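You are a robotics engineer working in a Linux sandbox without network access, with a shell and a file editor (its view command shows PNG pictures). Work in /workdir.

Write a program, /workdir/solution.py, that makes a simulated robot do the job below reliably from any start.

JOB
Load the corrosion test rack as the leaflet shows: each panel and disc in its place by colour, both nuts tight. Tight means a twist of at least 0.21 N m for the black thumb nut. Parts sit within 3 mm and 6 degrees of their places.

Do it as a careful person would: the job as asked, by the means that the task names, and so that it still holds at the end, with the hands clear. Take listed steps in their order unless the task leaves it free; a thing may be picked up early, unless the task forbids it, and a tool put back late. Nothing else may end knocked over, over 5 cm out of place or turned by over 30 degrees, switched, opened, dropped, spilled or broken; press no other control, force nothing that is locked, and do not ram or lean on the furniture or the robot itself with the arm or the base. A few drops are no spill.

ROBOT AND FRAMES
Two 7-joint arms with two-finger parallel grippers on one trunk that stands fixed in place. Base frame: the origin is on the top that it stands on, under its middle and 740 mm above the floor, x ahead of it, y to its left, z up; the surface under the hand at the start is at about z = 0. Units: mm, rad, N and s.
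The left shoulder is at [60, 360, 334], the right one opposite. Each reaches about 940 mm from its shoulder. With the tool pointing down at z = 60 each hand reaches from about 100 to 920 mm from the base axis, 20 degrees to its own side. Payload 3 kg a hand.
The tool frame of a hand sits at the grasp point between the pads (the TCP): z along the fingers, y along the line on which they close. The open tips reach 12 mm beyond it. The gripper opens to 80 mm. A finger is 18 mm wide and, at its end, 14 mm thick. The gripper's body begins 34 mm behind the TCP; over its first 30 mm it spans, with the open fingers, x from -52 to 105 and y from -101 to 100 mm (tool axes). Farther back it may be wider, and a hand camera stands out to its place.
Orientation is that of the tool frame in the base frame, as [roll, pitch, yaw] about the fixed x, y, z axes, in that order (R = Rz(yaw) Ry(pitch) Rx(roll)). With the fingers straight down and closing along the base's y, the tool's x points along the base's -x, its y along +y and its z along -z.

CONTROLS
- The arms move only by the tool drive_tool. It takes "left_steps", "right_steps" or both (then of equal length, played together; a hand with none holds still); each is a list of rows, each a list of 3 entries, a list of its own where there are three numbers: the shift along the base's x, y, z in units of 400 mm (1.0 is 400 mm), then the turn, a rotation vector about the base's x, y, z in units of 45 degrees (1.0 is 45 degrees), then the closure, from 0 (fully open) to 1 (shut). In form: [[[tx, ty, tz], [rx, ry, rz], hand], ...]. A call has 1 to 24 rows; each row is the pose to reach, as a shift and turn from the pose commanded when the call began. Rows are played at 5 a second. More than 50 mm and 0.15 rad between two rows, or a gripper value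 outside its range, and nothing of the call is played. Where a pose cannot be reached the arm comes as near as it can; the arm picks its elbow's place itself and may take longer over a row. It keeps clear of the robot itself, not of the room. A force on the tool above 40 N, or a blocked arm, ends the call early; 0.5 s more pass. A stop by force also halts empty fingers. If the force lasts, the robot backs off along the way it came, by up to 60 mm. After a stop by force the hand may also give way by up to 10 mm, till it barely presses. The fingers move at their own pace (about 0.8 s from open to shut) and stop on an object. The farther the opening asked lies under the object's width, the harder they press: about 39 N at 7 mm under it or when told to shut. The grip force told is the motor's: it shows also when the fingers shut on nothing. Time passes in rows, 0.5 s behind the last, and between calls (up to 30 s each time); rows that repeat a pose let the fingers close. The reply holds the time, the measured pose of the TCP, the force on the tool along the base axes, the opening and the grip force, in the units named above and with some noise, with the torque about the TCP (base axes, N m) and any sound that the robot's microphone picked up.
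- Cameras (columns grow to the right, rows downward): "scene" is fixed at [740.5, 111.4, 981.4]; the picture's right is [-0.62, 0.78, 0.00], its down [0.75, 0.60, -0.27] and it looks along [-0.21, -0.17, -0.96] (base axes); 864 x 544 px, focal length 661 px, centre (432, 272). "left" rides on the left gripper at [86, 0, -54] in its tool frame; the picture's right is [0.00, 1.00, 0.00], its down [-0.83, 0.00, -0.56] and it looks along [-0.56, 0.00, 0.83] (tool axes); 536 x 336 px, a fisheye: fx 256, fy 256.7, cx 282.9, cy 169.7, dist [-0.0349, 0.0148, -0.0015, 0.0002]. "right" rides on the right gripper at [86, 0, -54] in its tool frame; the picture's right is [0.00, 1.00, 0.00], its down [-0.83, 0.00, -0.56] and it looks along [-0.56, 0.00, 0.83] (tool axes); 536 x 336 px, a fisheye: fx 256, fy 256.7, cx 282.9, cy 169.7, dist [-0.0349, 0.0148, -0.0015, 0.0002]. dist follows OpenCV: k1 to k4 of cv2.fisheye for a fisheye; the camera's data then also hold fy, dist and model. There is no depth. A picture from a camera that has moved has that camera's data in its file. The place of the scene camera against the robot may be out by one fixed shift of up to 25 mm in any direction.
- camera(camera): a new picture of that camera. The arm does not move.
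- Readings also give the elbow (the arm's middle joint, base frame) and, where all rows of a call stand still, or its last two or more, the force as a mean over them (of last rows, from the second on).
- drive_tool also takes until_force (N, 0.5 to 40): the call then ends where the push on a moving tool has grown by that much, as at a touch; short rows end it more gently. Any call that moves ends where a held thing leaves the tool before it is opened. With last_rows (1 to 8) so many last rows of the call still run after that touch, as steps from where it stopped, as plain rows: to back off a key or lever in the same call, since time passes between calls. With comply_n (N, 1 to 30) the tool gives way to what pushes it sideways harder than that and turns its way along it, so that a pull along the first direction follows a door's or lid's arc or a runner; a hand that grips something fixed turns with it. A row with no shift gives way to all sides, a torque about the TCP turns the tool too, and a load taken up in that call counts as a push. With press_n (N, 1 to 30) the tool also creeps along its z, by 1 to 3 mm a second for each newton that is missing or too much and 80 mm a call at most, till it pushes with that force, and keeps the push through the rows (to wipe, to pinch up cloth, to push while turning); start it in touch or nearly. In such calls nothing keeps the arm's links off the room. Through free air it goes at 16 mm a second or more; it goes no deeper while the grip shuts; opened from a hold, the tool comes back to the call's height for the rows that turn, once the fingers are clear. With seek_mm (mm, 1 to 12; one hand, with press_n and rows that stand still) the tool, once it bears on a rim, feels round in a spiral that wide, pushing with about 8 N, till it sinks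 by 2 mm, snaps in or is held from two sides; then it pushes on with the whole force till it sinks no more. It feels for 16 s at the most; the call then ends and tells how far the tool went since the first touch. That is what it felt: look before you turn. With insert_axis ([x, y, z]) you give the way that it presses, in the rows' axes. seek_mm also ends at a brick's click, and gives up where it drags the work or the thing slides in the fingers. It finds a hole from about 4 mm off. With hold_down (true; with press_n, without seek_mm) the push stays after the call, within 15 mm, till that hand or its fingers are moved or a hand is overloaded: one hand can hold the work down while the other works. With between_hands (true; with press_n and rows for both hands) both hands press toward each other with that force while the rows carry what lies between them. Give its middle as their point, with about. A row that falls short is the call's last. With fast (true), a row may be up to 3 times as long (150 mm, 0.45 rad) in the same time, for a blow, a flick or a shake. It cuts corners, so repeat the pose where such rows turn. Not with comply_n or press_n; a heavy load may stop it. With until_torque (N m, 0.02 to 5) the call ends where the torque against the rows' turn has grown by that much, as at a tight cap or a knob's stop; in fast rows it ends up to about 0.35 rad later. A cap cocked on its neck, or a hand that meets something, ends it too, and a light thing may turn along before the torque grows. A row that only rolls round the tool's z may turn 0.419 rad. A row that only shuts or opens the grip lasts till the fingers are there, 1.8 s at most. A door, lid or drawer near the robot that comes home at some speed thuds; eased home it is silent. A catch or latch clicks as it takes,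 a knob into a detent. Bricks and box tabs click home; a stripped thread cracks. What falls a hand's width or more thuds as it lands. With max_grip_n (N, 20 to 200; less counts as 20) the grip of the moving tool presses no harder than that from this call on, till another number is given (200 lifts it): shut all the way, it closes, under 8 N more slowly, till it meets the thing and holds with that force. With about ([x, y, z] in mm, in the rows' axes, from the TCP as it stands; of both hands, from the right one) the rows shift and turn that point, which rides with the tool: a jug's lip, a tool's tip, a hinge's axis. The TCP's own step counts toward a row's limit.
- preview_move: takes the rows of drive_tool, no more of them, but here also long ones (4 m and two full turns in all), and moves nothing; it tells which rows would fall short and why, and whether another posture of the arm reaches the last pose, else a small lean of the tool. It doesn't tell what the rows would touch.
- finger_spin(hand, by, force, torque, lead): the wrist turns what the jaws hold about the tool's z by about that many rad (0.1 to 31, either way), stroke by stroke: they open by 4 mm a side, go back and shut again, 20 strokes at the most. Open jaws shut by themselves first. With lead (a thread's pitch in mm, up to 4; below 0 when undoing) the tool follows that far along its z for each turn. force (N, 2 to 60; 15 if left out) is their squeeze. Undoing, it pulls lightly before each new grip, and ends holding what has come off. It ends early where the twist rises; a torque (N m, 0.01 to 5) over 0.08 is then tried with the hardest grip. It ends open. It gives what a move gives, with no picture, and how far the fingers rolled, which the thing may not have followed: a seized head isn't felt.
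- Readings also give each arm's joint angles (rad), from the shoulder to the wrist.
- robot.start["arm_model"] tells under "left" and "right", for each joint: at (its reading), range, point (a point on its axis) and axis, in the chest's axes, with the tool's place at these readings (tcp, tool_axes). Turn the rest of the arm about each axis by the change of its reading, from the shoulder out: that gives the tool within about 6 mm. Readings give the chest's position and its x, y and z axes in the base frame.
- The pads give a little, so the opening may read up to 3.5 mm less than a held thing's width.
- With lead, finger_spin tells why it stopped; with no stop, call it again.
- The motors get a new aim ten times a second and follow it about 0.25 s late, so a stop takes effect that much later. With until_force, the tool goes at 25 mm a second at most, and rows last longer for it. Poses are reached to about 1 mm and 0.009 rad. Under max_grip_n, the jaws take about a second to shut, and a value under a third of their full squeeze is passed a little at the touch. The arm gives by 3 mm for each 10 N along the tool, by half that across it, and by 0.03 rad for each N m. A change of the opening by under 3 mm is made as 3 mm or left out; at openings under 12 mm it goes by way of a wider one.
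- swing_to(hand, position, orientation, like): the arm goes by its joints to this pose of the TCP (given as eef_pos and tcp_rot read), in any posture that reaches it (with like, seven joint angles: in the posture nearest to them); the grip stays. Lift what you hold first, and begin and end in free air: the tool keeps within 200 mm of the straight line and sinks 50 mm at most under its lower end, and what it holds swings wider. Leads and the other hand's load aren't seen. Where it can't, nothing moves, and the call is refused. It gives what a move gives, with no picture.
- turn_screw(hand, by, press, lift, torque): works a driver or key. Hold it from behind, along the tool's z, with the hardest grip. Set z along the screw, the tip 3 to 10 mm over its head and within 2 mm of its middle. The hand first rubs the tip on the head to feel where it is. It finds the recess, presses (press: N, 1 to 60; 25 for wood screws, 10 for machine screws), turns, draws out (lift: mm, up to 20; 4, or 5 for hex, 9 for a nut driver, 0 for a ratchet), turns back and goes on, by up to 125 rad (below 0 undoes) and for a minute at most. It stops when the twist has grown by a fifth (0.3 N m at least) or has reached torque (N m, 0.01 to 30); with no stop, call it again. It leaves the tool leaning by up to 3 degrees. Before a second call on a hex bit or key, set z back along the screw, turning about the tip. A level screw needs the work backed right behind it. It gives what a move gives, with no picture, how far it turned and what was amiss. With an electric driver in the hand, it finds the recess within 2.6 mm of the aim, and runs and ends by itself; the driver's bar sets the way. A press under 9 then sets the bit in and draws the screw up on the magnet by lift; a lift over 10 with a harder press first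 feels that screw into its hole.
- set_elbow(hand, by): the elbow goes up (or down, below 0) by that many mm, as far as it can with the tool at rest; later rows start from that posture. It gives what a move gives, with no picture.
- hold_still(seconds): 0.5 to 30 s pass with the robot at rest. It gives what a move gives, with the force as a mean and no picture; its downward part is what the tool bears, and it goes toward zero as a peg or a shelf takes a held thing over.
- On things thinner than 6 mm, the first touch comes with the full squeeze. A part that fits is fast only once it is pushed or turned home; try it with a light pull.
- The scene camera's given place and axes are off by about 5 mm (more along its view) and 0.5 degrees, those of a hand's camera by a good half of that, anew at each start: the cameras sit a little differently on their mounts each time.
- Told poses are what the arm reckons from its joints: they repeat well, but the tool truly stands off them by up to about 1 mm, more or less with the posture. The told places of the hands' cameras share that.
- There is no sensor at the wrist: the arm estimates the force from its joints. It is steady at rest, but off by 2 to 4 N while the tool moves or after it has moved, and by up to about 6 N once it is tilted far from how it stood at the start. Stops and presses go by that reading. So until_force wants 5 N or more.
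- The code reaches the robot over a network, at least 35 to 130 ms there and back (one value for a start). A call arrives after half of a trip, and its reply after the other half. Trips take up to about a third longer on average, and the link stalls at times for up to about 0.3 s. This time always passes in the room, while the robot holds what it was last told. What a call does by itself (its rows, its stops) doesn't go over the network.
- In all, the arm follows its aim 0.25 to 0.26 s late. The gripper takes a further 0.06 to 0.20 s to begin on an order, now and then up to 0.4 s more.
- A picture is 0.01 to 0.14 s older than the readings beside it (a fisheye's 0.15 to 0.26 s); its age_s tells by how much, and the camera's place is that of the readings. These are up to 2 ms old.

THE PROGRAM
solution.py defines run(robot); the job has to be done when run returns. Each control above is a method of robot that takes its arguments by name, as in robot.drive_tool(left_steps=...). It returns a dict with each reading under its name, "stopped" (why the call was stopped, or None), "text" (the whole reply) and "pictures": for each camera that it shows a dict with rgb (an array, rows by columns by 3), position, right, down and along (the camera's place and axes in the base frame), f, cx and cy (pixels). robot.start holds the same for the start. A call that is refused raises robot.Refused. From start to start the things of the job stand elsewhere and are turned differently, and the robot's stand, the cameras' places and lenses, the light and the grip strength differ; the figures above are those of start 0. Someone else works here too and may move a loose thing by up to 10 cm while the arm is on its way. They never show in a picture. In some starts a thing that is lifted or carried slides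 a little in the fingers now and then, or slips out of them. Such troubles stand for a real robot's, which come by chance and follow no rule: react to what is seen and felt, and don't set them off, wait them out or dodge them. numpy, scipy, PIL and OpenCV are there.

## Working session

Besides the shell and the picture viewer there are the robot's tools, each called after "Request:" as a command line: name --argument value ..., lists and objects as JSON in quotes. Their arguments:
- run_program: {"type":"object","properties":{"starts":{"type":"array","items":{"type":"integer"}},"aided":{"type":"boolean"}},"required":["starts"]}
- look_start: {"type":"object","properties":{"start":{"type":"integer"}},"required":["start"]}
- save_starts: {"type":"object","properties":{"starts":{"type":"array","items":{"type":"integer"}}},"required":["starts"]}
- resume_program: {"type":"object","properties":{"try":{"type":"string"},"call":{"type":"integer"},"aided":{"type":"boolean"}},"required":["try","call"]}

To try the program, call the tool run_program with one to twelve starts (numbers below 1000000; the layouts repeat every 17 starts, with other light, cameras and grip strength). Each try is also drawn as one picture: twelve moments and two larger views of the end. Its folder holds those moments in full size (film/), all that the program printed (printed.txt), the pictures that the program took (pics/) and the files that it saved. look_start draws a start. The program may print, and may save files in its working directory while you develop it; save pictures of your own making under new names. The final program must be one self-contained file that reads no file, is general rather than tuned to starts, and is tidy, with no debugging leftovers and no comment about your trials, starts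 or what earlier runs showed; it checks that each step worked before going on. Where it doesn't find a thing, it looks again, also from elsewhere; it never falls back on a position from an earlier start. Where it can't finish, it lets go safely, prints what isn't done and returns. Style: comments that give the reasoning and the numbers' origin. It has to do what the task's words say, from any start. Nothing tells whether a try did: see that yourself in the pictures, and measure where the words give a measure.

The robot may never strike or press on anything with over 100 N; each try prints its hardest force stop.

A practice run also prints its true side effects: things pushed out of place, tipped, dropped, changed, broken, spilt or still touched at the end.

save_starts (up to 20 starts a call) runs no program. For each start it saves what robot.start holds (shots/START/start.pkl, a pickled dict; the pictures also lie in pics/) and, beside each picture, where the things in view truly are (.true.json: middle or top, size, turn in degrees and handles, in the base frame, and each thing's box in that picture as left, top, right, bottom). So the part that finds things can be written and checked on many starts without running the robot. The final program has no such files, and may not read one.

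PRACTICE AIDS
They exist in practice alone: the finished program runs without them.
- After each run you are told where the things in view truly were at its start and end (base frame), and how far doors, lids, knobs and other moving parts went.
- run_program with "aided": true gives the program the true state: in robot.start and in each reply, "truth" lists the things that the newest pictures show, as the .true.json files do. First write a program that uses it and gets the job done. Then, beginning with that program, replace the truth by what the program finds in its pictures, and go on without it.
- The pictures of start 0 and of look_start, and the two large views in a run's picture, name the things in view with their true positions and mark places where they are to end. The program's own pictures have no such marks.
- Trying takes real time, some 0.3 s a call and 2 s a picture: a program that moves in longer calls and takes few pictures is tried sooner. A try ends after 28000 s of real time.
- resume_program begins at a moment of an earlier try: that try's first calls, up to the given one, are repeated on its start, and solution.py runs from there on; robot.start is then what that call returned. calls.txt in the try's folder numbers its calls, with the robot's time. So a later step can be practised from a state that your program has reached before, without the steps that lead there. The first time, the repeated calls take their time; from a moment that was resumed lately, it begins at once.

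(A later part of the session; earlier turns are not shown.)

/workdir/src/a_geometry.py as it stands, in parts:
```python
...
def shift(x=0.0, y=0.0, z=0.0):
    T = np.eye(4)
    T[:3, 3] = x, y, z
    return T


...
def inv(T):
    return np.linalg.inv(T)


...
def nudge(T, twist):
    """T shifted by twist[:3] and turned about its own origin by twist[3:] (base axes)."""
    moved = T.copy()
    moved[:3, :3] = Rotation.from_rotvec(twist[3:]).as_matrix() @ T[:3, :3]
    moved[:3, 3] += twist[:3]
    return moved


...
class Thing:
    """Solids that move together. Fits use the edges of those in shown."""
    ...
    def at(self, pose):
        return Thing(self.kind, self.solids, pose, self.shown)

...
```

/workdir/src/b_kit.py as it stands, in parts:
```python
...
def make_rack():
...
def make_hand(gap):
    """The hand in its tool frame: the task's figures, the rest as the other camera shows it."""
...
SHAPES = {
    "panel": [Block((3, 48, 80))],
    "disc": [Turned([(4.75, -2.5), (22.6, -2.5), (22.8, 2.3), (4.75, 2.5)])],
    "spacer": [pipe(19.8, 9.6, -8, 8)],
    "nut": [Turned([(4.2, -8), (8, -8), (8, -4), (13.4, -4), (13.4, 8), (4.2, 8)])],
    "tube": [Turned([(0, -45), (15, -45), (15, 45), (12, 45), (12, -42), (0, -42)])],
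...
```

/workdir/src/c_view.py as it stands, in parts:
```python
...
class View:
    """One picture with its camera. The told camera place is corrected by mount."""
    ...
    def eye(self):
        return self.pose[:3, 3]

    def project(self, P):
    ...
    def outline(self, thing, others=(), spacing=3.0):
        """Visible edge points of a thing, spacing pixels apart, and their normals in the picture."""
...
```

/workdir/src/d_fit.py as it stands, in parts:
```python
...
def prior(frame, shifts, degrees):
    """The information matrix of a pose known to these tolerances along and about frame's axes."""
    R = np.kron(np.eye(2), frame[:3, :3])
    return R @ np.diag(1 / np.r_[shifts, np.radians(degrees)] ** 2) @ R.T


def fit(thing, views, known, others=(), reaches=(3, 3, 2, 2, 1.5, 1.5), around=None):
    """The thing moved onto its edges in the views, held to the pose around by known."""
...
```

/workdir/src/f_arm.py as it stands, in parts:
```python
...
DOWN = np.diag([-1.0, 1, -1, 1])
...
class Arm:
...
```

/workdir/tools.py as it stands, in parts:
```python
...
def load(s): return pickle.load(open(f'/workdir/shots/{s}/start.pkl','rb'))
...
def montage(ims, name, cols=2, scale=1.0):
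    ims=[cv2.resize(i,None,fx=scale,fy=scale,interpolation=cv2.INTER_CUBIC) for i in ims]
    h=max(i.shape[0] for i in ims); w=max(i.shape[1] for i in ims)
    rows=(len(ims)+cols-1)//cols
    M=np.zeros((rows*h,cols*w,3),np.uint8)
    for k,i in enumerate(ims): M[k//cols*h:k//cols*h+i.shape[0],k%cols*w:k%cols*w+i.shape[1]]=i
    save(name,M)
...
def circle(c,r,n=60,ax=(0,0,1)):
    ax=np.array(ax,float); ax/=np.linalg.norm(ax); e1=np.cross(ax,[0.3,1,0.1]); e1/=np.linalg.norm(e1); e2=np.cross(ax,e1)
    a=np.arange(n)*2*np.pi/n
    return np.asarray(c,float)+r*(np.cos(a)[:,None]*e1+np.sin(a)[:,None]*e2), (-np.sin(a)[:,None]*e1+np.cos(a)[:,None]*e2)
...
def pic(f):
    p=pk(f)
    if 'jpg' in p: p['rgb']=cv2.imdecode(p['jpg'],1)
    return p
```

```bash
cd /workdir; grep -v "settle\|camera" runs/007_start0/printed.txt | sed -n '/^#8[0-9]/,$p' | grep -B1 -A1 "depth\|part" | sed 's/stopped in row \([0-9]*\).*/STOP\1/' | cut -c1-170 | grep -v '^--' | head -64; cat >> tools.py <<'E'
def src():
    import glob; g={}
    exec(''.join(open(f).read() for f in sorted(glob.glob('/workdir/src/*.py')))+open('/workdir/dev/log.py').read(),g); return g
def overlay(view,things,others=(),sc=3,box=None,gain=1.0,flip=True):
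    im=cv2.resize(np.clip(view.rgb*gain,0,255).astype(np.uint8),None,fx=sc,fy=sc,interpolation=cv2.INTER_CUBIC)
    for t in things:
        P=view.outline(t,[o for o in list(things)+list(others) if o is not t])[0]
        for q in view.project(P): cv2.circle(im,tuple(int(round(a)) for a in (q+.5)*sc-.5),1,(255,0,255),-1)
    if box is not None: im=im[box[1]*sc:box[3]*sc,box[0]*sc:box[2]*sc]
    return np.ascontiguousarray(im[::-1,::-1]) if flip else im
E
```

```text
#82 t108.5 drive r n9 {'until_force': 6} p[499.3, -85.2, 111.2] F[3.7, 2.8, -3.0] T0.03 gap45.2/38.6 STOP8
  depth [ 0.83  0.42 99.84] z[-0.008 -0.001  1.   ] h-90.16
#84 t109.6 drive r n1  p[498.6, -86.3, 111.1] F[-0.5, 0.8, -3.2] T-0.09 gap54.2/0.1  
#87 t113.1 drive r n9  p[584.7, -241.8, 70.5] F[-0.3, 0.4, -2.5] T-0.09 gap30.2/0.1  
spacer part [ 586.91 -245.02   16.  ] z[-0.  0.  1.] h0.00
#89 t114.6 drive r n4  p[587.6, -244.2, 26.2] F[-0.1, 0.0, -2.4] T-0.11 gap30.2/0.1  
#92 t119.3 drive r n7  p[499.8, -85.6, 147.2] F[-1.4, -0.2, -2.6] T-0.05 gap0.0/28.9  
  rack [465.56  10.38   1.14] z[-0.004 -0.006  1.   ] h0.01 0.56 part in hand [-0.38 -0.03 -0.11] [0.   0.03 0.  ] 0.16
#94 t120.6 drive r n2  p[499.9, -85.9, 144.2] F[0.6, 0.8, -2.0] T-0.1 gap0.0/29.2  
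#97 t123.6 drive r n2  p[499.3, -85.0, 144.3] F[-0.5, 1.9, -2.5] T-0.1 gap0.0/29.1  
  rack [465.28  10.39   0.85] z[-0.003 -0.006  1.   ] h0.03 0.56 part in hand [-0.1   0.   -0.05] [-0.    0.12  0.  ] 0.05
#99 t124.9 drive r n2  p[499.9, -85.9, 142.9] F[-1.2, -0.4, -2.3] T-0.07 gap0.0/28.8  
#103 t129.2 drive r n10 {'until_force': 6} p[499.3, -85.4, 133.5] F[-0.4, 0.4, -3.2] T-0.1 gap0.0/28.8 STOP4
  depth [-3.3000e-01  1.0000e-02  1.1516e+02] z[ 0.004 -0.001  1.   ] h-0.02
#105 t130.5 drive r n1  p[499.3, -85.4, 133.4] F[-1.0, 0.5, -3.3] T-0.1 gap28.1/0.0  
#108 t135.3 drive r n17  p[389.7, -180.3, 71.6] F[-1.7, 0.7, -3.3] T-0.13 gap56.0/0.1  
disc part [ 390.27 -179.33   18.87] z[ 0.001 -0.007  1.   ] h-0.00
#110 t137.0 drive r n5  p[389.9, -179.9, 26.5] F[-1.0, 1.9, -3.4] T-0.12 gap56.0/0.0  
#113 t143.5 drive r n15  p[499.8, -85.4, 139.3] F[-0.9, 1.6, -4.1] T-0.09 gap45.2/38.6  
  rack [464.85  10.13   0.85] z[-0.004 -0.006  1.   ] h0.11 0.57 part in hand [-0.72  0.09 -0.79] [ 0.46  0.75 -0.  ] 0.75
#115 t144.8 drive r n2  p[497.6, -85.8, 134.6] F[-1.5, 0.2, -3.0] T-0.07 gap45.2/39.1  
  rack [465.2   10.56   1.03] z[-0.004 -0.006  1.   ] h0.02 0.57 part in hand [ 0.13  0.01 -0.1 ] [ 0.2   0.13 -0.  ] 0.76
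#117 t146.1 drive r n2  p[498.7, -85.3, 134.4] F[-1.4, 0.3, -5.8] T-0.12 gap45.2/38.8  
#121 t151.0 drive r n9 {'until_force': 6} p[498.5, -85.6, 109.7] F[-1.7, 0.3, -4.3] T-0.1 gap45.2/38.5 STOP7
  depth [  0.3   -0.28 100.02] z[ 0.    -0.002  1.   ] h-90.08
#123 t152.5 drive r n1  p[498.5, -85.7, 109.7] F[-1.8, 0.1, -3.4] T-0.09 gap54.2/0.2  
#126 t156.2 drive r n10  p[548.0, -296.6, 70.5] F[-1.6, 1.4, -2.2] T-0.19 gap30.2/0.0  
spacer part [ 548.94 -297.06   15.9 ] z[0.006 0.004 1.   ] h-0.00
#128 t157.7 drive r n4  p[549.2, -297.0, 25.9] F[-0.1, 0.3, -2.0] T-0.04 gap30.2/0.1  
#131 t162.2 drive r n8  p[499.4, -85.7, 147.1] F[0.0, 1.0, -3.0] T-0.03 gap19.1/38.7  
  rack [465.36  10.58   1.45] z[-0.004 -0.006  1.   ] h-0.05 0.55 part in hand [-1.79 -0.04  0.44] [-0.04  0.97  0.  ] 0.73
#133 t163.7 drive r n2  p[498.3, -85.6, 144.7] F[0.2, 1.9, -1.7] T-0.11 gap19.1/38.9  
#136 t166.8 drive r n2  p[497.4, -86.4, 144.9] F[-0.7, 0.7, -2.9] T-0.16 gap19.1/38.7  
  rack [465.26  10.63   1.01] z[-0.004 -0.006  1.   ] h0.02 0.56 part in hand [-0.15 -0.01  0.14] [-0.21  0.29  0.01] 0.77
#138 t168.1 drive r n2  p[497.3, -84.6, 143.1] F[-0.5, 0.0, -3.9] T-0.15 gap19.1/38.9  
#142 t172.2 drive r n11 {'until_force': 6} p[497.3, -84.6, 138.9] F[-0.9, 1.3, -3.7] T-0.08 gap19.1/39.2 STOP3
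  depth [ -0.15   0.53 119.8 ] z[ 0.    -0.005  1.   ] h0.22
#144 t173.2 drive r n1  p[497.3, -84.6, 138.9] F[-0.8, 1.2, -3.8] T-0.09 gap28.1/0.1  
#147 t178.1 drive r n17  p[464.3, -180.8, 72.1] F[-0.2, 1.2, -3.8] T-0.04 gap56.0/0.1  
disc part [ 465.02 -179.58   19.41] z[-0.    -0.011  1.   ] h0.00
#149 t179.8 drive r n5  p[464.6, -179.4, 26.6] F[-0.2, 1.2, -3.1] T-0.06 gap56.0/0.1  
#152 t186.3 drive r n15  p[500.0, -84.5, 139.6] F[-0.4, 1.1, -2.3] T-0.08 gap45.2/39.4  
  rack [465.17  10.23   1.03] z[-0.004 -0.006  1.   ] h0.04 0.55 part in hand [ 0.41  0.23 -0.71] [ 0.02  3.05 -0.  ] 0.45
#154 t187.6 drive r n2  p[499.9, -85.5, 134.7] F[-1.8, 1.1, -4.3] T-0.07 gap45.2/39.0  
#157 t190.7 drive r n2  p[499.9, -85.4, 134.3] F[-1.3, 1.2, -4.7] T-0.01 gap45.2/39.0  
  rack [465.12  10.51   1.24] z[-0.004 -0.007  1.   ] h0.09 0.55 part in hand [ 0.85 -0.16 -0.26] [ 0.22  1.77 -0.01] 0.48
#159 t191.9 drive r n2  p[500.4, -86.1, 134.8] F[-1.8, 0.9, -4.5] T-0.05 gap45.2/39.1  
#163 t197.7 drive r n9 {'until_force': 6} p[499.3, -85.0, 91.2] F[-4.1, 2.2, -3.4] T-0.18 gap45.2/39.5 STOP9
  depth [-1.23  0.2  81.81] z[ 0.005 -0.001  1.   ] h-90.12
#165 t198.8 drive r n1  p[500.3, -85.7, 91.2] F[-2.7, -0.5, -2.0] T-0.07 gap54.2/0.0  
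#168 t202.7 drive r n11  p[579.2, -348.7, 70.9] F[-1.7, 0.4, -3.3] T-0.03 gap30.2/0.0  
spacer part [ 579.68 -348.91   15.69] z[0.011 0.007 1.   ] h-0.00
#170 t204.4 drive r n5  p[579.8, -348.8, 25.2] F[-2.7, 2.1, -1.9] T-0.08 gap30.2/0.0  
#173 t208.9 drive r n9  p[499.9, -86.6, 167.8] F[-1.8, 0.2, -3.8] T-0.02 gap0.0/29.3 STOP8
  rack [466.    10.77   2.33] z[-0.005 -0.009  1.   ] h0.08 0.57 part in hand [-0.18  0.02 -0.05] [-0.    0.07  0.  ] 0.07
#175 t210.4 drive r n3  p[499.7, -85.4, 143.7] F[0.0, 0.0, -2.4] T-0.04 gap0.0/29.3  
#178 t213.3 drive r n2  p[500.2, -86.3, 143.5] F[-2.5, 1.4, -0.6] T-0.07 gap0.0/29.0  
  rack [465.11  10.64   1.31] z[-0.005 -0.007  1.   ] h0.04 0.57 part in hand [-0.62 -0.02 -0.13] [-0.   -0.13 -0.  ] 0.09
#180 t214.6 drive r n2  p[498.9, -85.1, 143.7] F[-1.1, 0.8, -2.3] T-0.06 gap0.0/28.8  
#184 t219.0 drive r n9 {'until_force': 6} p[498.2, -85.3, 133.5] F[-0.9, 1.8, -2.6] T-0.11 gap0.0/29.0 STOP4
  depth [-8.0000e-02  4.0000e-02  1.1526e+02] z[-0.003 -0.001  1.   ] h-0.03
#186 t220.2 drive r n1  p[498.2, -85.3, 133.5] F[-0.7, 1.7, -3.0] T-0.1 gap28.1/0.0  
#189 t223.5 drive r n9  p[652.9, -10.9, 66.3] F[-0.3, 0.3, -2.5] T-0.04 gap38.0/0.0  
nut part [652.29 -11.45  16.4 ] z[ 0.003 -0.     1.   ] h0.00
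```

```bash
cd /workdir; grep -n "^#13[0-9]\|^#8[5-9]\|^#7[0-9]" runs/007_start0/printed.txt | grep camera; cat > t1.py <<'E'
from tools import *
globals().update(src())
D='runs/007_start0/'
st=load(0)
class Rb: start=st
R=Arm(Rb,'right'); mount=nudge(np.eye(4),np.r_[2.83,2.71,2.87,np.radians([.37,-.02,-.26])])
def view(n):
    p=pic(D+f'p{n:03d}.pkl'); v=View(p,mount); T=v.told@inv(R.camera); v.blockers=[make_hand(p['gap']).at(T)]; return v,T
rack=make_rack().at(shift(465.26,10.5,1))
ims=[]
for n,kind,h in ((137,'spacer',10),(77,'disc',7.5),(199,'nut',5)):
    v,T=view(n); p=Thing(kind,SHAPES[kind],T@shift(z=h)@DOWN); p=fit(p,[v],prior(T,(2,.5,1),(1,2,1))); print((inv(T)@p.pose)[:3,3])
    ims.append(overlay(v,[p,rack],sc=4,box=(210,160,350,320),gain=1.3))
for n in (88,127):
    v,T=view(n); p=Thing('s',SHAPES['spacer'],shift(585,-242,16) if n==88 else shift(548,-297,16))
    ims.append(overlay(v,[p],sc=4,box=(210,130,350,290),gain=1.3))
v,T=view(23); mount=np.eye(4); ims.append(overlay(view(23)[0],[],sc=4,box=(210,160,350,320)))
montage(ims,'a.png',3,0.9)
E
python3 t1.py
```

```text
108:#72 camera right
118:#77 camera right
132:#85 camera right
135:#88 camera right
201:#132 camera right
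211:#137 camera right
[-1.49735291 -0.04406316 10.45060105]
[-0.72937573  0.14428942  7.9776167 ]
[-0.89039725 -0.02607713  4.22984156]
```

View /workdir/v/a.png

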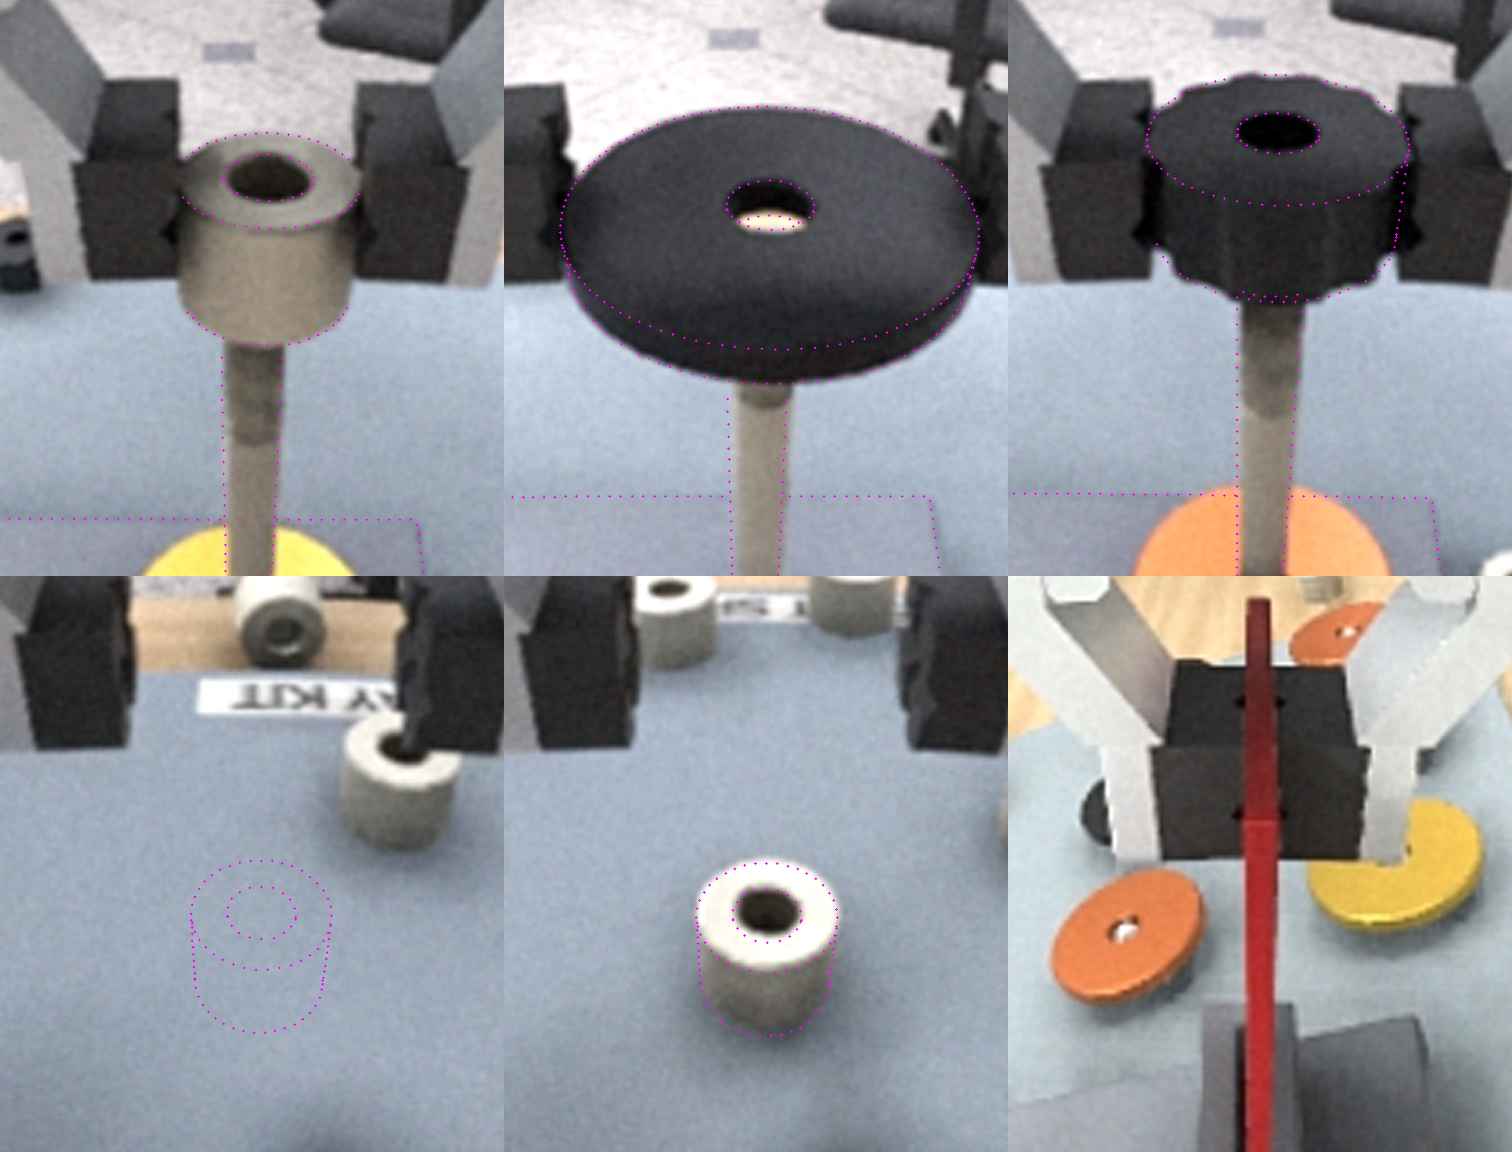

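```bash
cd /workdir && ls && cat build.sh && wc -l src/*.py dev/*.py exp/*.py tools.py
```

```text
__pycache__
build.sh
cal1.py
calL0.npy
calR0.npy
calR0b.npy
dev
exp
fit_rack.py
m2.py
pics
runs
shots
solution.py
src
start0
t1.py
tools.py
v
#!/bin/bash
# usage: build.sh [extra files]
cd /workdir; cat src/*.py "$@" > solution.py; python3 -m py_compile solution.py
  208 src/a_geometry.py
   49 src/b_kit.py
  120 src/c_view.py
   83 src/d_fit.py
  114 src/f_arm.py
   32 dev/log.py
   40 exp/base.py
   13 exp/e1.py
   39 exp/e2.py
   27 exp/e3.py
    8 exp/e4.py
   61 exp/e5.py
   92 tools.py
  886 total
```

```bash
cd /workdir && cat src/a_geometry.py src/b_kit.py
```

```text
import itertools

import cv2
import numpy as np
from scipy.spatial.transform import Rotation

X, Y, Z = np.eye(3)


# ---------------------------------------------------------------- frames

def shift(x=0.0, y=0.0, z=0.0):
    T = np.eye(4)
    T[:3, 3] = x, y, z
    return T


def turn(axis, degrees):
    T = np.eye(4)
    T[:3, :3] = Rotation.from_rotvec(unit(axis) * np.radians(degrees)).as_matrix()
    return T


def unit(v):
    v = np.asarray(v, float)
    return v / np.maximum(np.linalg.norm(v, axis=-1, keepdims=True), 1e-12)


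def inv(T):
    return np.linalg.inv(T)


def apply(T, points):
    return np.asarray(points, float) @ T[:3, :3].T + T[:3, 3]


def nudge(T, twist):
    """T shifted by twist[:3] and turned about its own origin by twist[3:] (base axes)."""
    moved = T.copy()
    moved[:3, :3] = Rotation.from_rotvec(twist[3:]).as_matrix() @ T[:3, :3]
    moved[:3, 3] += twist[:3]
    return moved


def twist_to(A, B):
    """The twist that nudges A onto B."""
    return np.r_[B[:3, 3] - A[:3, 3], Rotation.from_matrix(B[:3, :3] @ A[:3, :3].T).as_rotvec()]


def angle(a, b):
    return np.degrees(np.arccos(np.clip(unit(a) @ unit(b), -1, 1)))


def heading(v):
    return np.degrees(np.arctan2(v[1], v[0]))


def spaced(a, b, step):
    """Points between a and b, about step apart, the ends left out."""
    a, b = np.asarray(a, float), np.asarray(b, float)
    n = max(1, int(round(np.linalg.norm(b - a) / step)))
    return a + (b - a) * ((np.arange(n) + 0.5) / n)[:, None]


# ---------------------------------------------------------------- solids

class Block:
    """A box about its middle; with only_top, just the rim of its top face shows."""

    def __init__(self, size, at=None, only_top=False):
        self.half = np.array(size, float) / 2
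        self.at = np.eye(4) if at is None else at
        self.low, self.high = -self.half, self.half
        self.only_top = only_top

    def distance(self, P):
        q = np.abs(P) - self.half
        return np.linalg.norm(np.maximum(q, 0), axis=-1) + np.minimum(q.max(axis=-1), 0)

    def edges(self, eye, step):
        points, tangents = [], []
        for k, sa, sb in itertools.product(range(3), (-1, 1), (-1, 1)):
            start = np.roll([-1, sa, sb], k) * self.half
            end = np.roll([1, sa, sb], k) * self.half
            if self.only_top and min(start[2], end[2]) < 0:
                continue
            line = spaced(start, end, step)
            points.append(line)
            tangents.append(np.tile(np.eye(3)[k], (len(line), 1)))
        return np.vstack(points), np.vstack(tangents)

    def skin(self, step):
        axes = [np.linspace(-h, h, int(np.ceil(2 * h / step)) + 1) for h in self.half]
        grid = np.stack(np.meshgrid(*axes), -1).reshape(-1, 3)
        return grid[self.distance(grid) > -1e-6]


class Turned:
    """A solid of revolution about z; outline lists the (radius, z) corners of its section."""

    def __init__(self, outline, at=None):
        self.a = np.array(outline, float)
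        self.b = np.roll(self.a, -1, axis=0)
        self.at = np.eye(4) if at is None else at
        r = self.a[:, 0].max()
        self.low = np.array([-r, -r, self.a[:, 1].min()])
        self.high = np.array([r, r, self.a[:, 1].max()])
        self.faces = [(a, b) for a, b in zip(self.a, self.b) if a[0] > 0 or b[0] > 0]

    def distance(self, P):
        r, z = np.hypot(P[..., 0], P[..., 1]), P[..., 2]
        nearest, inside = np.full(r.shape, np.inf), np.zeros(r.shape, bool)
        for (r0, z0), (r1, z1) in self.faces:
            dr, dz = r1 - r0, z1 - z0
            t = np.clip(((r - r0) * dr + (z - z0) * dz) / (dr * dr + dz * dz), 0, 1)
            nearest = np.minimum(nearest, np.hypot(r - r0 - t * dr, z - z0 - t * dz))
            if dz:
                inside ^= ((z0 > z) != (z1 > z)) & (r < r0 + (z - z0) * dr / dz)
        return np.where(inside, -nearest, nearest)

    @staticmethod
    def ring(r, z, step):
        n = max(12, int(2 * np.pi * r / step))
        a = np.arange(n) * 2 * np.pi / n
        return (np.c_[r * np.cos(a), r * np.sin(a), np.full(n, z)],
                np.c_[-np.sin(a), np.cos(a), np.zeros(n)])

    def edges(self, eye, step):
        """The rims, and the lines along which the eye's rays graze a face."""
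        found = [self.ring(r, z, step) for r, z in self.a if r > 0]
        for (r0, z0), (r1, z1) in self.faces:
            if z0 == z1:
                continue
            cosine = (r0 + (eye[2] - z0) * (r1 - r0) / (z1 - z0)) / max(np.hypot(*eye[:2]), 1e-6)
            if abs(cosine) >= 1:
                continue
            for side in (-1, 1):
                a = np.arctan2(eye[1], eye[0]) + side * np.arccos(cosine)
                out = np.array([np.cos(a), np.sin(a), 0])
                start, end = r0 * out + z0 * Z, r1 * out + z1 * Z
                line = spaced(start, end, step)
                found.append((line, np.tile(unit(end - start), (len(line), 1))))
        return np.vstack([f[0] for f in found]), np.vstack([f[1] for f in found])

    def skin(self, step):
        return np.vstack([self.ring(r, z, step)[0] for a, b in self.faces for r, z in spaced(a, b, step)])


def pipe(outer, inner, low, high, at=None):
    """A straight pipe by its diameters; a rod where inner is 0."""
    return Turned([(inner / 2, low), (outer / 2, low), (outer / 2, high), (inner / 2, high)], at)


class Thing:
    """Solids that move together. Fits use the edges of those in shown."""

    def __init__(self, kind, solids, pose=None, shown=None):
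        self.kind, self.solids = kind, solids
        self.pose = np.eye(4) if pose is None else pose
        self.shown = solids if shown is None else shown

    @property
    def place(self):
        return self.pose[:3, 3]

    @property
    def axis(self):
        return self.pose[:3, 2]

    def at(self, pose):
        return Thing(self.kind, self.solids, pose, self.shown)

    def distance(self, P, within=30.0):
        """Signed distance of the points from the thing, capped at within."""
        P = np.asarray(P, float)
        flat = P.reshape(-1, 3)
        nearest = np.full(len(flat), within)
        if not len(flat):
            return nearest.reshape(P.shape[:-1])
        low, high = flat.min(0) - within, flat.max(0) + within
        for solid in self.solids:
            T = self.pose @ solid.at
            middle = apply(T, (solid.low + solid.high) / 2)
            span = np.abs(T[:3, :3]) @ (solid.high - solid.low) / 2
            if (middle + span < low).any() or (middle - span > high).any():
                continue
            near = np.flatnonzero((np.abs(flat - middle) < span + within).all(1))
            nearest[near] = np.minimum(nearest[near], solid.distance(apply(inv(T), flat[near])))
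        return nearest.reshape(P.shape[:-1])

    def edges(self, eye, step):
        points, tangents = [], []
        for solid in self.shown:
            T = self.pose @ solid.at
            P, D = solid.edges(apply(inv(T), eye), step)
            points.append(apply(T, P))
            tangents.append(D @ T[:3, :3].T)
        return np.vstack(points), np.vstack(tangents)

    def skin(self, step):
        return np.vstack([apply(self.pose @ s.at, s.skin(step)) for s in self.solids])


def distance(things, P, within=30.0):
    nearest = np.full(np.shape(P)[:-1], within)
    for thing in things:
        nearest = np.minimum(nearest, thing.distance(P, within))
    return nearest


# ---------------------------------------------------------------- the kit
# Sizes in mm, measured from the hand cameras' pictures. A thing's frame has z up as it
# stands; parts have their origin in the middle of their length.

MAT_TOP, PLATE_TOP, BOSS_TOP, SOCKET_TOP, STUD_TOP = 8.0, 25.0, 37.0, 40.0, 121.0

# The rack's frame lies on the table under the middle of the plate, x from slots to studs.
STUDS = [shift(34.6, -95.0), shift(34.6, -12.0)]
SOCKET = shift(34.6, 85.2)
SLOTS = [shift(-45.4, y, 48.0) @ turn(Y, -20) for y in (-96, -32, 32, 96)]
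SLOT_DEPTH = 15.0


def make_rack():
    shown = [Block((149, 269, 15), shift(z=PLATE_TOP - 7.5), only_top=True),
             pipe(41, 31.5, PLATE_TOP, SOCKET_TOP, SOCKET)]
    for stud in STUDS:
        shown += [Turned([(0, BOSS_TOP), (3.9, BOSS_TOP), (3.9, STUD_TOP - 1), (3, STUD_TOP), (0, STUD_TOP)], stud),
                  pipe(19.5, 0, PLATE_TOP, BOSS_TOP, stud)]
    shown += [Block((4.1, 49.5, 1), slot @ shift(z=-0.5), only_top=True) for slot in SLOTS]
    blocks = [Block((16, 62, 24), slot @ shift(z=-12)) for slot in SLOTS]
    return Thing("rack", shown + blocks, shown=shown)


def make_hand(gap):
    """The hand in its tool frame: the task's figures, the rest as the other camera shows it."""
    solids = [Block((44, 202, 30), shift(z=-50)), Block((62, 202, 55), shift(z=-90)),
              Block((24, 40, 40), shift(-41, 0, -64)),
              Block((30, 30, 24), shift(92, 0, -64) @ turn(Y, -34)),
              Block((66, 10, 10), shift(55, 0, -79) @ turn(Y, -22)),
              pipe(190, 0, -160, -117), pipe(110, 0, -300, -160)]
    for side in (-1, 1):
        solids += [Block((18, 14, 18), shift(0, side * (gap / 2 + 7), 3)),
                   Block((20, 14, 14), shift(0, side * (gap / 2 + 14), -13)),
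                   Block((22, 27, 16), shift(0, side * (gap / 2 + 13.5), -28))]
    return Thing("hand", solids)


SHAPES = {
    "panel": [Block((3, 48, 80))],
    "disc": [Turned([(4.75, -2.5), (22.6, -2.5), (22.8, 2.3), (4.75, 2.5)])],
    "spacer": [pipe(19.8, 9.6, -8, 8)],
    "nut": [Turned([(4.2, -8), (8, -8), (8, -4), (13.4, -4), (13.4, 8), (4.2, 8)])],
    "tube": [Turned([(0, -45), (15, -45), (15, 45), (12, 45), (12, -42), (0, -42)])],
    "funnel": [Turned([(2, -36), (4, -36), (4, -10), (17, -10), (17, -6), (6, -6), (28, 24), (28, 36),
                       (26, 36), (26, 24), (2, -6)])],
}
```

```bash
cd /workdir && cat src/c_view.py src/d_fit.py
```

```text
# ---------------------------------------------------------------- pictures

class View:
    """One picture with its camera. The told camera place is corrected by mount."""

    def __init__(self, picture, mount=None, blockers=()):
        u, _, vt = np.linalg.svd(np.array([picture[k] for k in ("right", "down", "along")], float).T)
        self.told = shift(*picture["position"])
        self.told[:3, :3] = u @ vt
        self.pose = self.told if mount is None else self.told @ mount
        self.focal = np.array([picture["f"], picture.get("fy", picture["f"])], float)
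        self.centre = np.array([picture["cx"], picture["cy"]], float)
        self.dist = picture["dist"] if picture.get("model") == "fisheye" else None
        self.blockers = list(blockers)
        self.rgb = np.asarray(picture["rgb"])
        self.smooth = cv2.GaussianBlur(self.rgb.astype(np.float32), (0, 0), 0.7)
        self.cache = {}

    @property
    def eye(self):
        return self.pose[:3, 3]

    def project(self, P):
        q = (np.asarray(P, float) - self.eye) @ self.pose[:3, :3]
        if self.dist is None:
            return q[..., :2] / np.maximum(q[..., 2:], 1.0) * self.focal + self.centre
        r = np.hypot(q[..., 0], q[..., 1]) + 1e-9
        theta = np.arctan2(r, q[..., 2])
        bent = theta * np.polyval([*self.dist[::-1], 1], theta ** 2)
        return q[..., :2] * (bent / r)[..., None] * self.focal + self.centre

    def inside(self, uv, border=5):
        """Whether the pixels lie in the picture; a fisheye's goes black beyond about 1.05 rad."""
        size = np.array(self.rgb.shape[1::-1])
        ok = ((uv > border) & (uv < size - 1 - border)).all(-1)
        if self.dist is not None:
            ok &= np.linalg.norm((uv - self.centre) / self.focal, axis=-1) < 1.02
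        return ok

    def pixel_size(self, point):
        return np.linalg.norm(point - self.eye) / self.focal[0]

    def sees(self, P, own=(), others=()):
        """Which points are in the picture, hidden neither by their own thing nor by others.

        The others count as 1 mm larger: beside their outlines an edge can't be told from them.
        """
        ok = self.inside(self.project(P))
        if not ok.any():
            return ok
        Q = P[ok]
        length = np.linalg.norm(self.eye - Q, axis=1, keepdims=True)
        steps = np.r_[0.7, 1.5, np.arange(2.5, min(length.max() - 25, 180), 2.5)]
        rays = Q[:, None] + ((self.eye - Q) / length)[:, None] * np.minimum(steps, length - 25)[..., None]
        free = (distance(own, rays, 0.5) > -0.15).all(1)
        gaps = distance(list(others) + self.blockers, rays, 1.5)
        ok[ok] = free & (gaps[:, :4] > -1.0).all(1) & (gaps[:, 4:] > 1.0).all(1)
        return ok

    def outline(self, thing, others=(), spacing=3.0):
        """Visible edge points of a thing, spacing pixels apart, and their normals in the picture."""
        P, D = thing.edges(self.eye, spacing * self.pixel_size(thing.place))
        along = self.project(P + 0.1 * D) - self.project(P)
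        # An edge that points at the eye has no direction in the picture.
        ok = np.linalg.norm(along, axis=1) > 0.025 / self.pixel_size(thing.place)
        ok[ok] = self.sees(P[ok], [thing], others)
        return P[ok], unit(along[ok])[:, ::-1] * [1, -1]

    def tensor(self, blur):
        """Colour gradients as a structure tensor (xx, xy, yy), relative to the local brightness."""
        if blur not in self.cache:
            image = cv2.GaussianBlur(np.sqrt(self.rgb.astype(np.float32) + 8) * 24, (0, 0), blur)
            gx, gy = (cv2.Sobel(image, -1, *d, ksize=3, scale=blur / 8) for d in ((1, 0), (0, 1)))
            self.cache[blur] = np.dstack([(gx * gx).sum(2), (gx * gy).sum(2), (gy * gy).sum(2)])
        return self.cache[blur]

    def support(self, P, normals, blur=1.0):
        """0 to 1 for each point: how clearly the picture has an edge of that direction there."""
        xx, xy, yy = np.moveaxis(sample(self.tensor(blur), self.project(P)), -1, 0)
        nx, ny = normals[..., 0], normals[..., 1]
        across = np.maximum(xx * nx * nx + 2 * xy * nx * ny + yy * ny * ny, 0)
        clear = np.maximum(np.sqrt(across) - np.sqrt(np.maximum(xx + yy - across, 0)), 0)
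        return clear / (clear + 5.0)

    def offsets(self, P, normals, reach):
        """How far along each normal the picture's edge lies, in pixels, and how strong it is."""
        s = np.arange(-reach - 1.0, reach + 1.01, 0.25)
        line = self.project(P)[:, None] + s[:, None] * normals[:, None]
        beside = (normals[:, ::-1] * [1, -1])[:, None]
        profile = sum(sample(self.smooth, line + k * beside, cv2.INTER_CUBIC) for k in (-1, 0, 1)) / 3
        slope, s = np.linalg.norm(profile[:, 4:] - profile[:, :-4], axis=2), s[2:-2]
        a, b, c = slope[:, :-2], slope[:, 1:-1], slope[:, 2:]
        # Of several peaks the strong and near one is meant.
        merit = np.where((b >= a) & (b > c), b, 0) * np.exp(-0.5 * (s[1:-1] / reach) ** 2)
        pick = np.arange(len(P)), merit.argmax(1)
        a, b, c = a[pick], b[pick], c[pick]
        fine = np.clip(0.125 * (a - c) / np.minimum(a - 2 * b + c, -1e-6), -0.25, 0.25)
        return s[1:-1][pick[1]] + fine, np.where(merit[pick] > 0, b, 0)

    def evidence(self, P, normals, origin, reach):
        """Normal equations (H, g) for the twist about origin that puts the points on their edges."""
        if len(P) < 6:
            return np.zeros((6, 6)), np.zeros(6)
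        miss, strength = self.offsets(P, normals, reach)
        uv = self.project(P)
        pull = np.stack([((self.project(P + 0.05 * e) - uv) * normals).sum(1) / 0.05 for e in (X, Y, Z)], 1)
        J = np.hstack([pull, np.cross(P - origin, pull)])
        # Camera grain makes slopes of about 4 grey levels. Neighbours share their errors,
        # so a point counts as good to 1 px only; those far off the rest count less (Cauchy).
        weight = strength ** 2 / (strength ** 2 + 12.0 ** 2) / (1 + (miss / (0.35 * reach)) ** 2)
        return (J.T * weight) @ J, J.T @ (weight * miss)


def sample(image, uv, how=cv2.INTER_LINEAR):
    flat = uv.reshape(-1, 2).astype(np.float32)
    rows = np.pad(flat, ((0, 512 - len(flat) % 512), (0, 0))).reshape(-1, 512, 2)
    values = cv2.remap(image, rows, None, how)
    return values.reshape(-1, *image.shape[2:])[:len(flat)].reshape(uv.shape[:-1] + image.shape[2:])


# ---------------------------------------------------------------- fitting shapes to pictures

def prior(frame, shifts, degrees):
    """The information matrix of a pose known to these tolerances along and about frame's axes."""
    R = np.kron(np.eye(2), frame[:3, :3])
    return R @ np.diag(1 / np.r_[shifts, np.radians(degrees)] ** 2) @ R.T


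def fit(thing, views, known, others=(), reaches=(3, 3, 2, 2, 1.5, 1.5), around=None):
    """The thing moved onto its edges in the views, held to the pose around by known."""
    around = thing.pose if around is None else around
    for n, reach in enumerate(reaches):
        if n % 3 == 0:
            outlines = [view.outline(thing, others) for view in views]
            outlines = [(apply(inv(thing.pose), P), normals) for P, normals in outlines]
        H, g = known.copy(), known @ twist_to(thing.pose, around)
        for view, (P, normals) in zip(views, outlines):
            dH, dg = view.evidence(apply(thing.pose, P), normals, thing.place, reach)
            H, g = H + dH, g + dg
        thing = thing.at(nudge(thing.pose, np.linalg.solve(H, g)))
    return thing


def slide(thing, views, shifts, others=(), blur=1.0):
    """The thing at that of the shifts where the views support its edges best, and that support."""
    total, count = np.zeros(len(shifts)), 0
    for view in views:
        P, normals = view.outline(thing, others, spacing=3.0)
        keep = slice(None, None, 1 + len(P) // 250)
        P, normals = P[keep], normals[keep]
        if len(P):
            total += view.support(P + shifts[:, None], normals, blur).sum(1)
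            count += len(P)
    best = total.argmax()
    return thing.at(shift(*shifts[best]) @ thing.pose), total[best] / max(count, 12)


def grid(reach, step, heights=(0,)):
    side = np.arange(-np.floor(reach / step), np.floor(reach / step) + 1) * step
    return np.array(list(itertools.product(side, side, heights)), float)


def agreement(thing, views, others=()):
    return slide(thing, views, np.zeros((1, 3)), others)[1]


def calibrate(rack, views, others=()):
    """The camera's true seat on the hand (as a correction to the told one), and the rack.

    The views show the rack from different sides, so an error of the seat moves it differently
    in each. The task gives that error as about 3 mm and 0.3 degrees; twice that is allowed.
    """
    mount = np.eye(4)
    level = prior(np.eye(4), (50, 50, 1.0), (0.1, 0.1, 20))
    seat = prior(np.eye(4), (6, 6, 6), (0.6, 0.6, 0.6))
    # Each told pose is off by some tenths of a millimetre of its own, which caps a view's weight.
    wobble = inv(prior(np.eye(4), (0.3, 0.3, 0.3), (0.06, 0.06, 0.06)))
    flat = shift(*rack.place[:2]) @ turn(Z, heading(rack.pose[:3, 0]))
    for n in range(2):
        seen = []
        for view in views:
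            view.pose = view.told @ mount
            near = slide(rack, [view], grid(9, 1.5, (-4, 0, 4)), others)[0] if n == 0 else rack
            near = fit(near, [view], prior(np.eye(4), (5, 5, 5), (1, 1, 2)), others)
            P, normals = view.outline(near, others)
            seen.append((near.pose, view.evidence(P, normals, near.place, 1.5)[0]))
        H, g = np.zeros((12, 12)), np.zeros(12)
        H[:6, :6], g[:6] = level, level @ twist_to(rack.pose, flat)
        H[6:, 6:], g[6:] = seat, seat @ twist_to(mount, np.eye(4))
        for view, (pose, weight) in zip(views, seen):
            weight = inv(inv(weight + 1e-6 * np.eye(6)) + wobble)
            # A camera truly moved by a twist shows the rack moved by the opposite one.
            effect = [twist_to(rack.pose, view.pose @ nudge(np.eye(4), -1e-4 * e) @ inv(view.pose) @ rack.pose) / 1e-4
                      for e in np.eye(6)]
            J = np.hstack([np.eye(6), np.array(effect).T])
            H, g = H + J.T @ weight @ J, g + J.T @ weight @ twist_to(rack.pose, pose)
        step = np.linalg.solve(H, g)
        rack, mount = rack.at(nudge(rack.pose, step[:6])), mount @ nudge(np.eye(4), step[6:])
    for view in views:
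        view.pose = view.told @ mount
    return mount, rack
```

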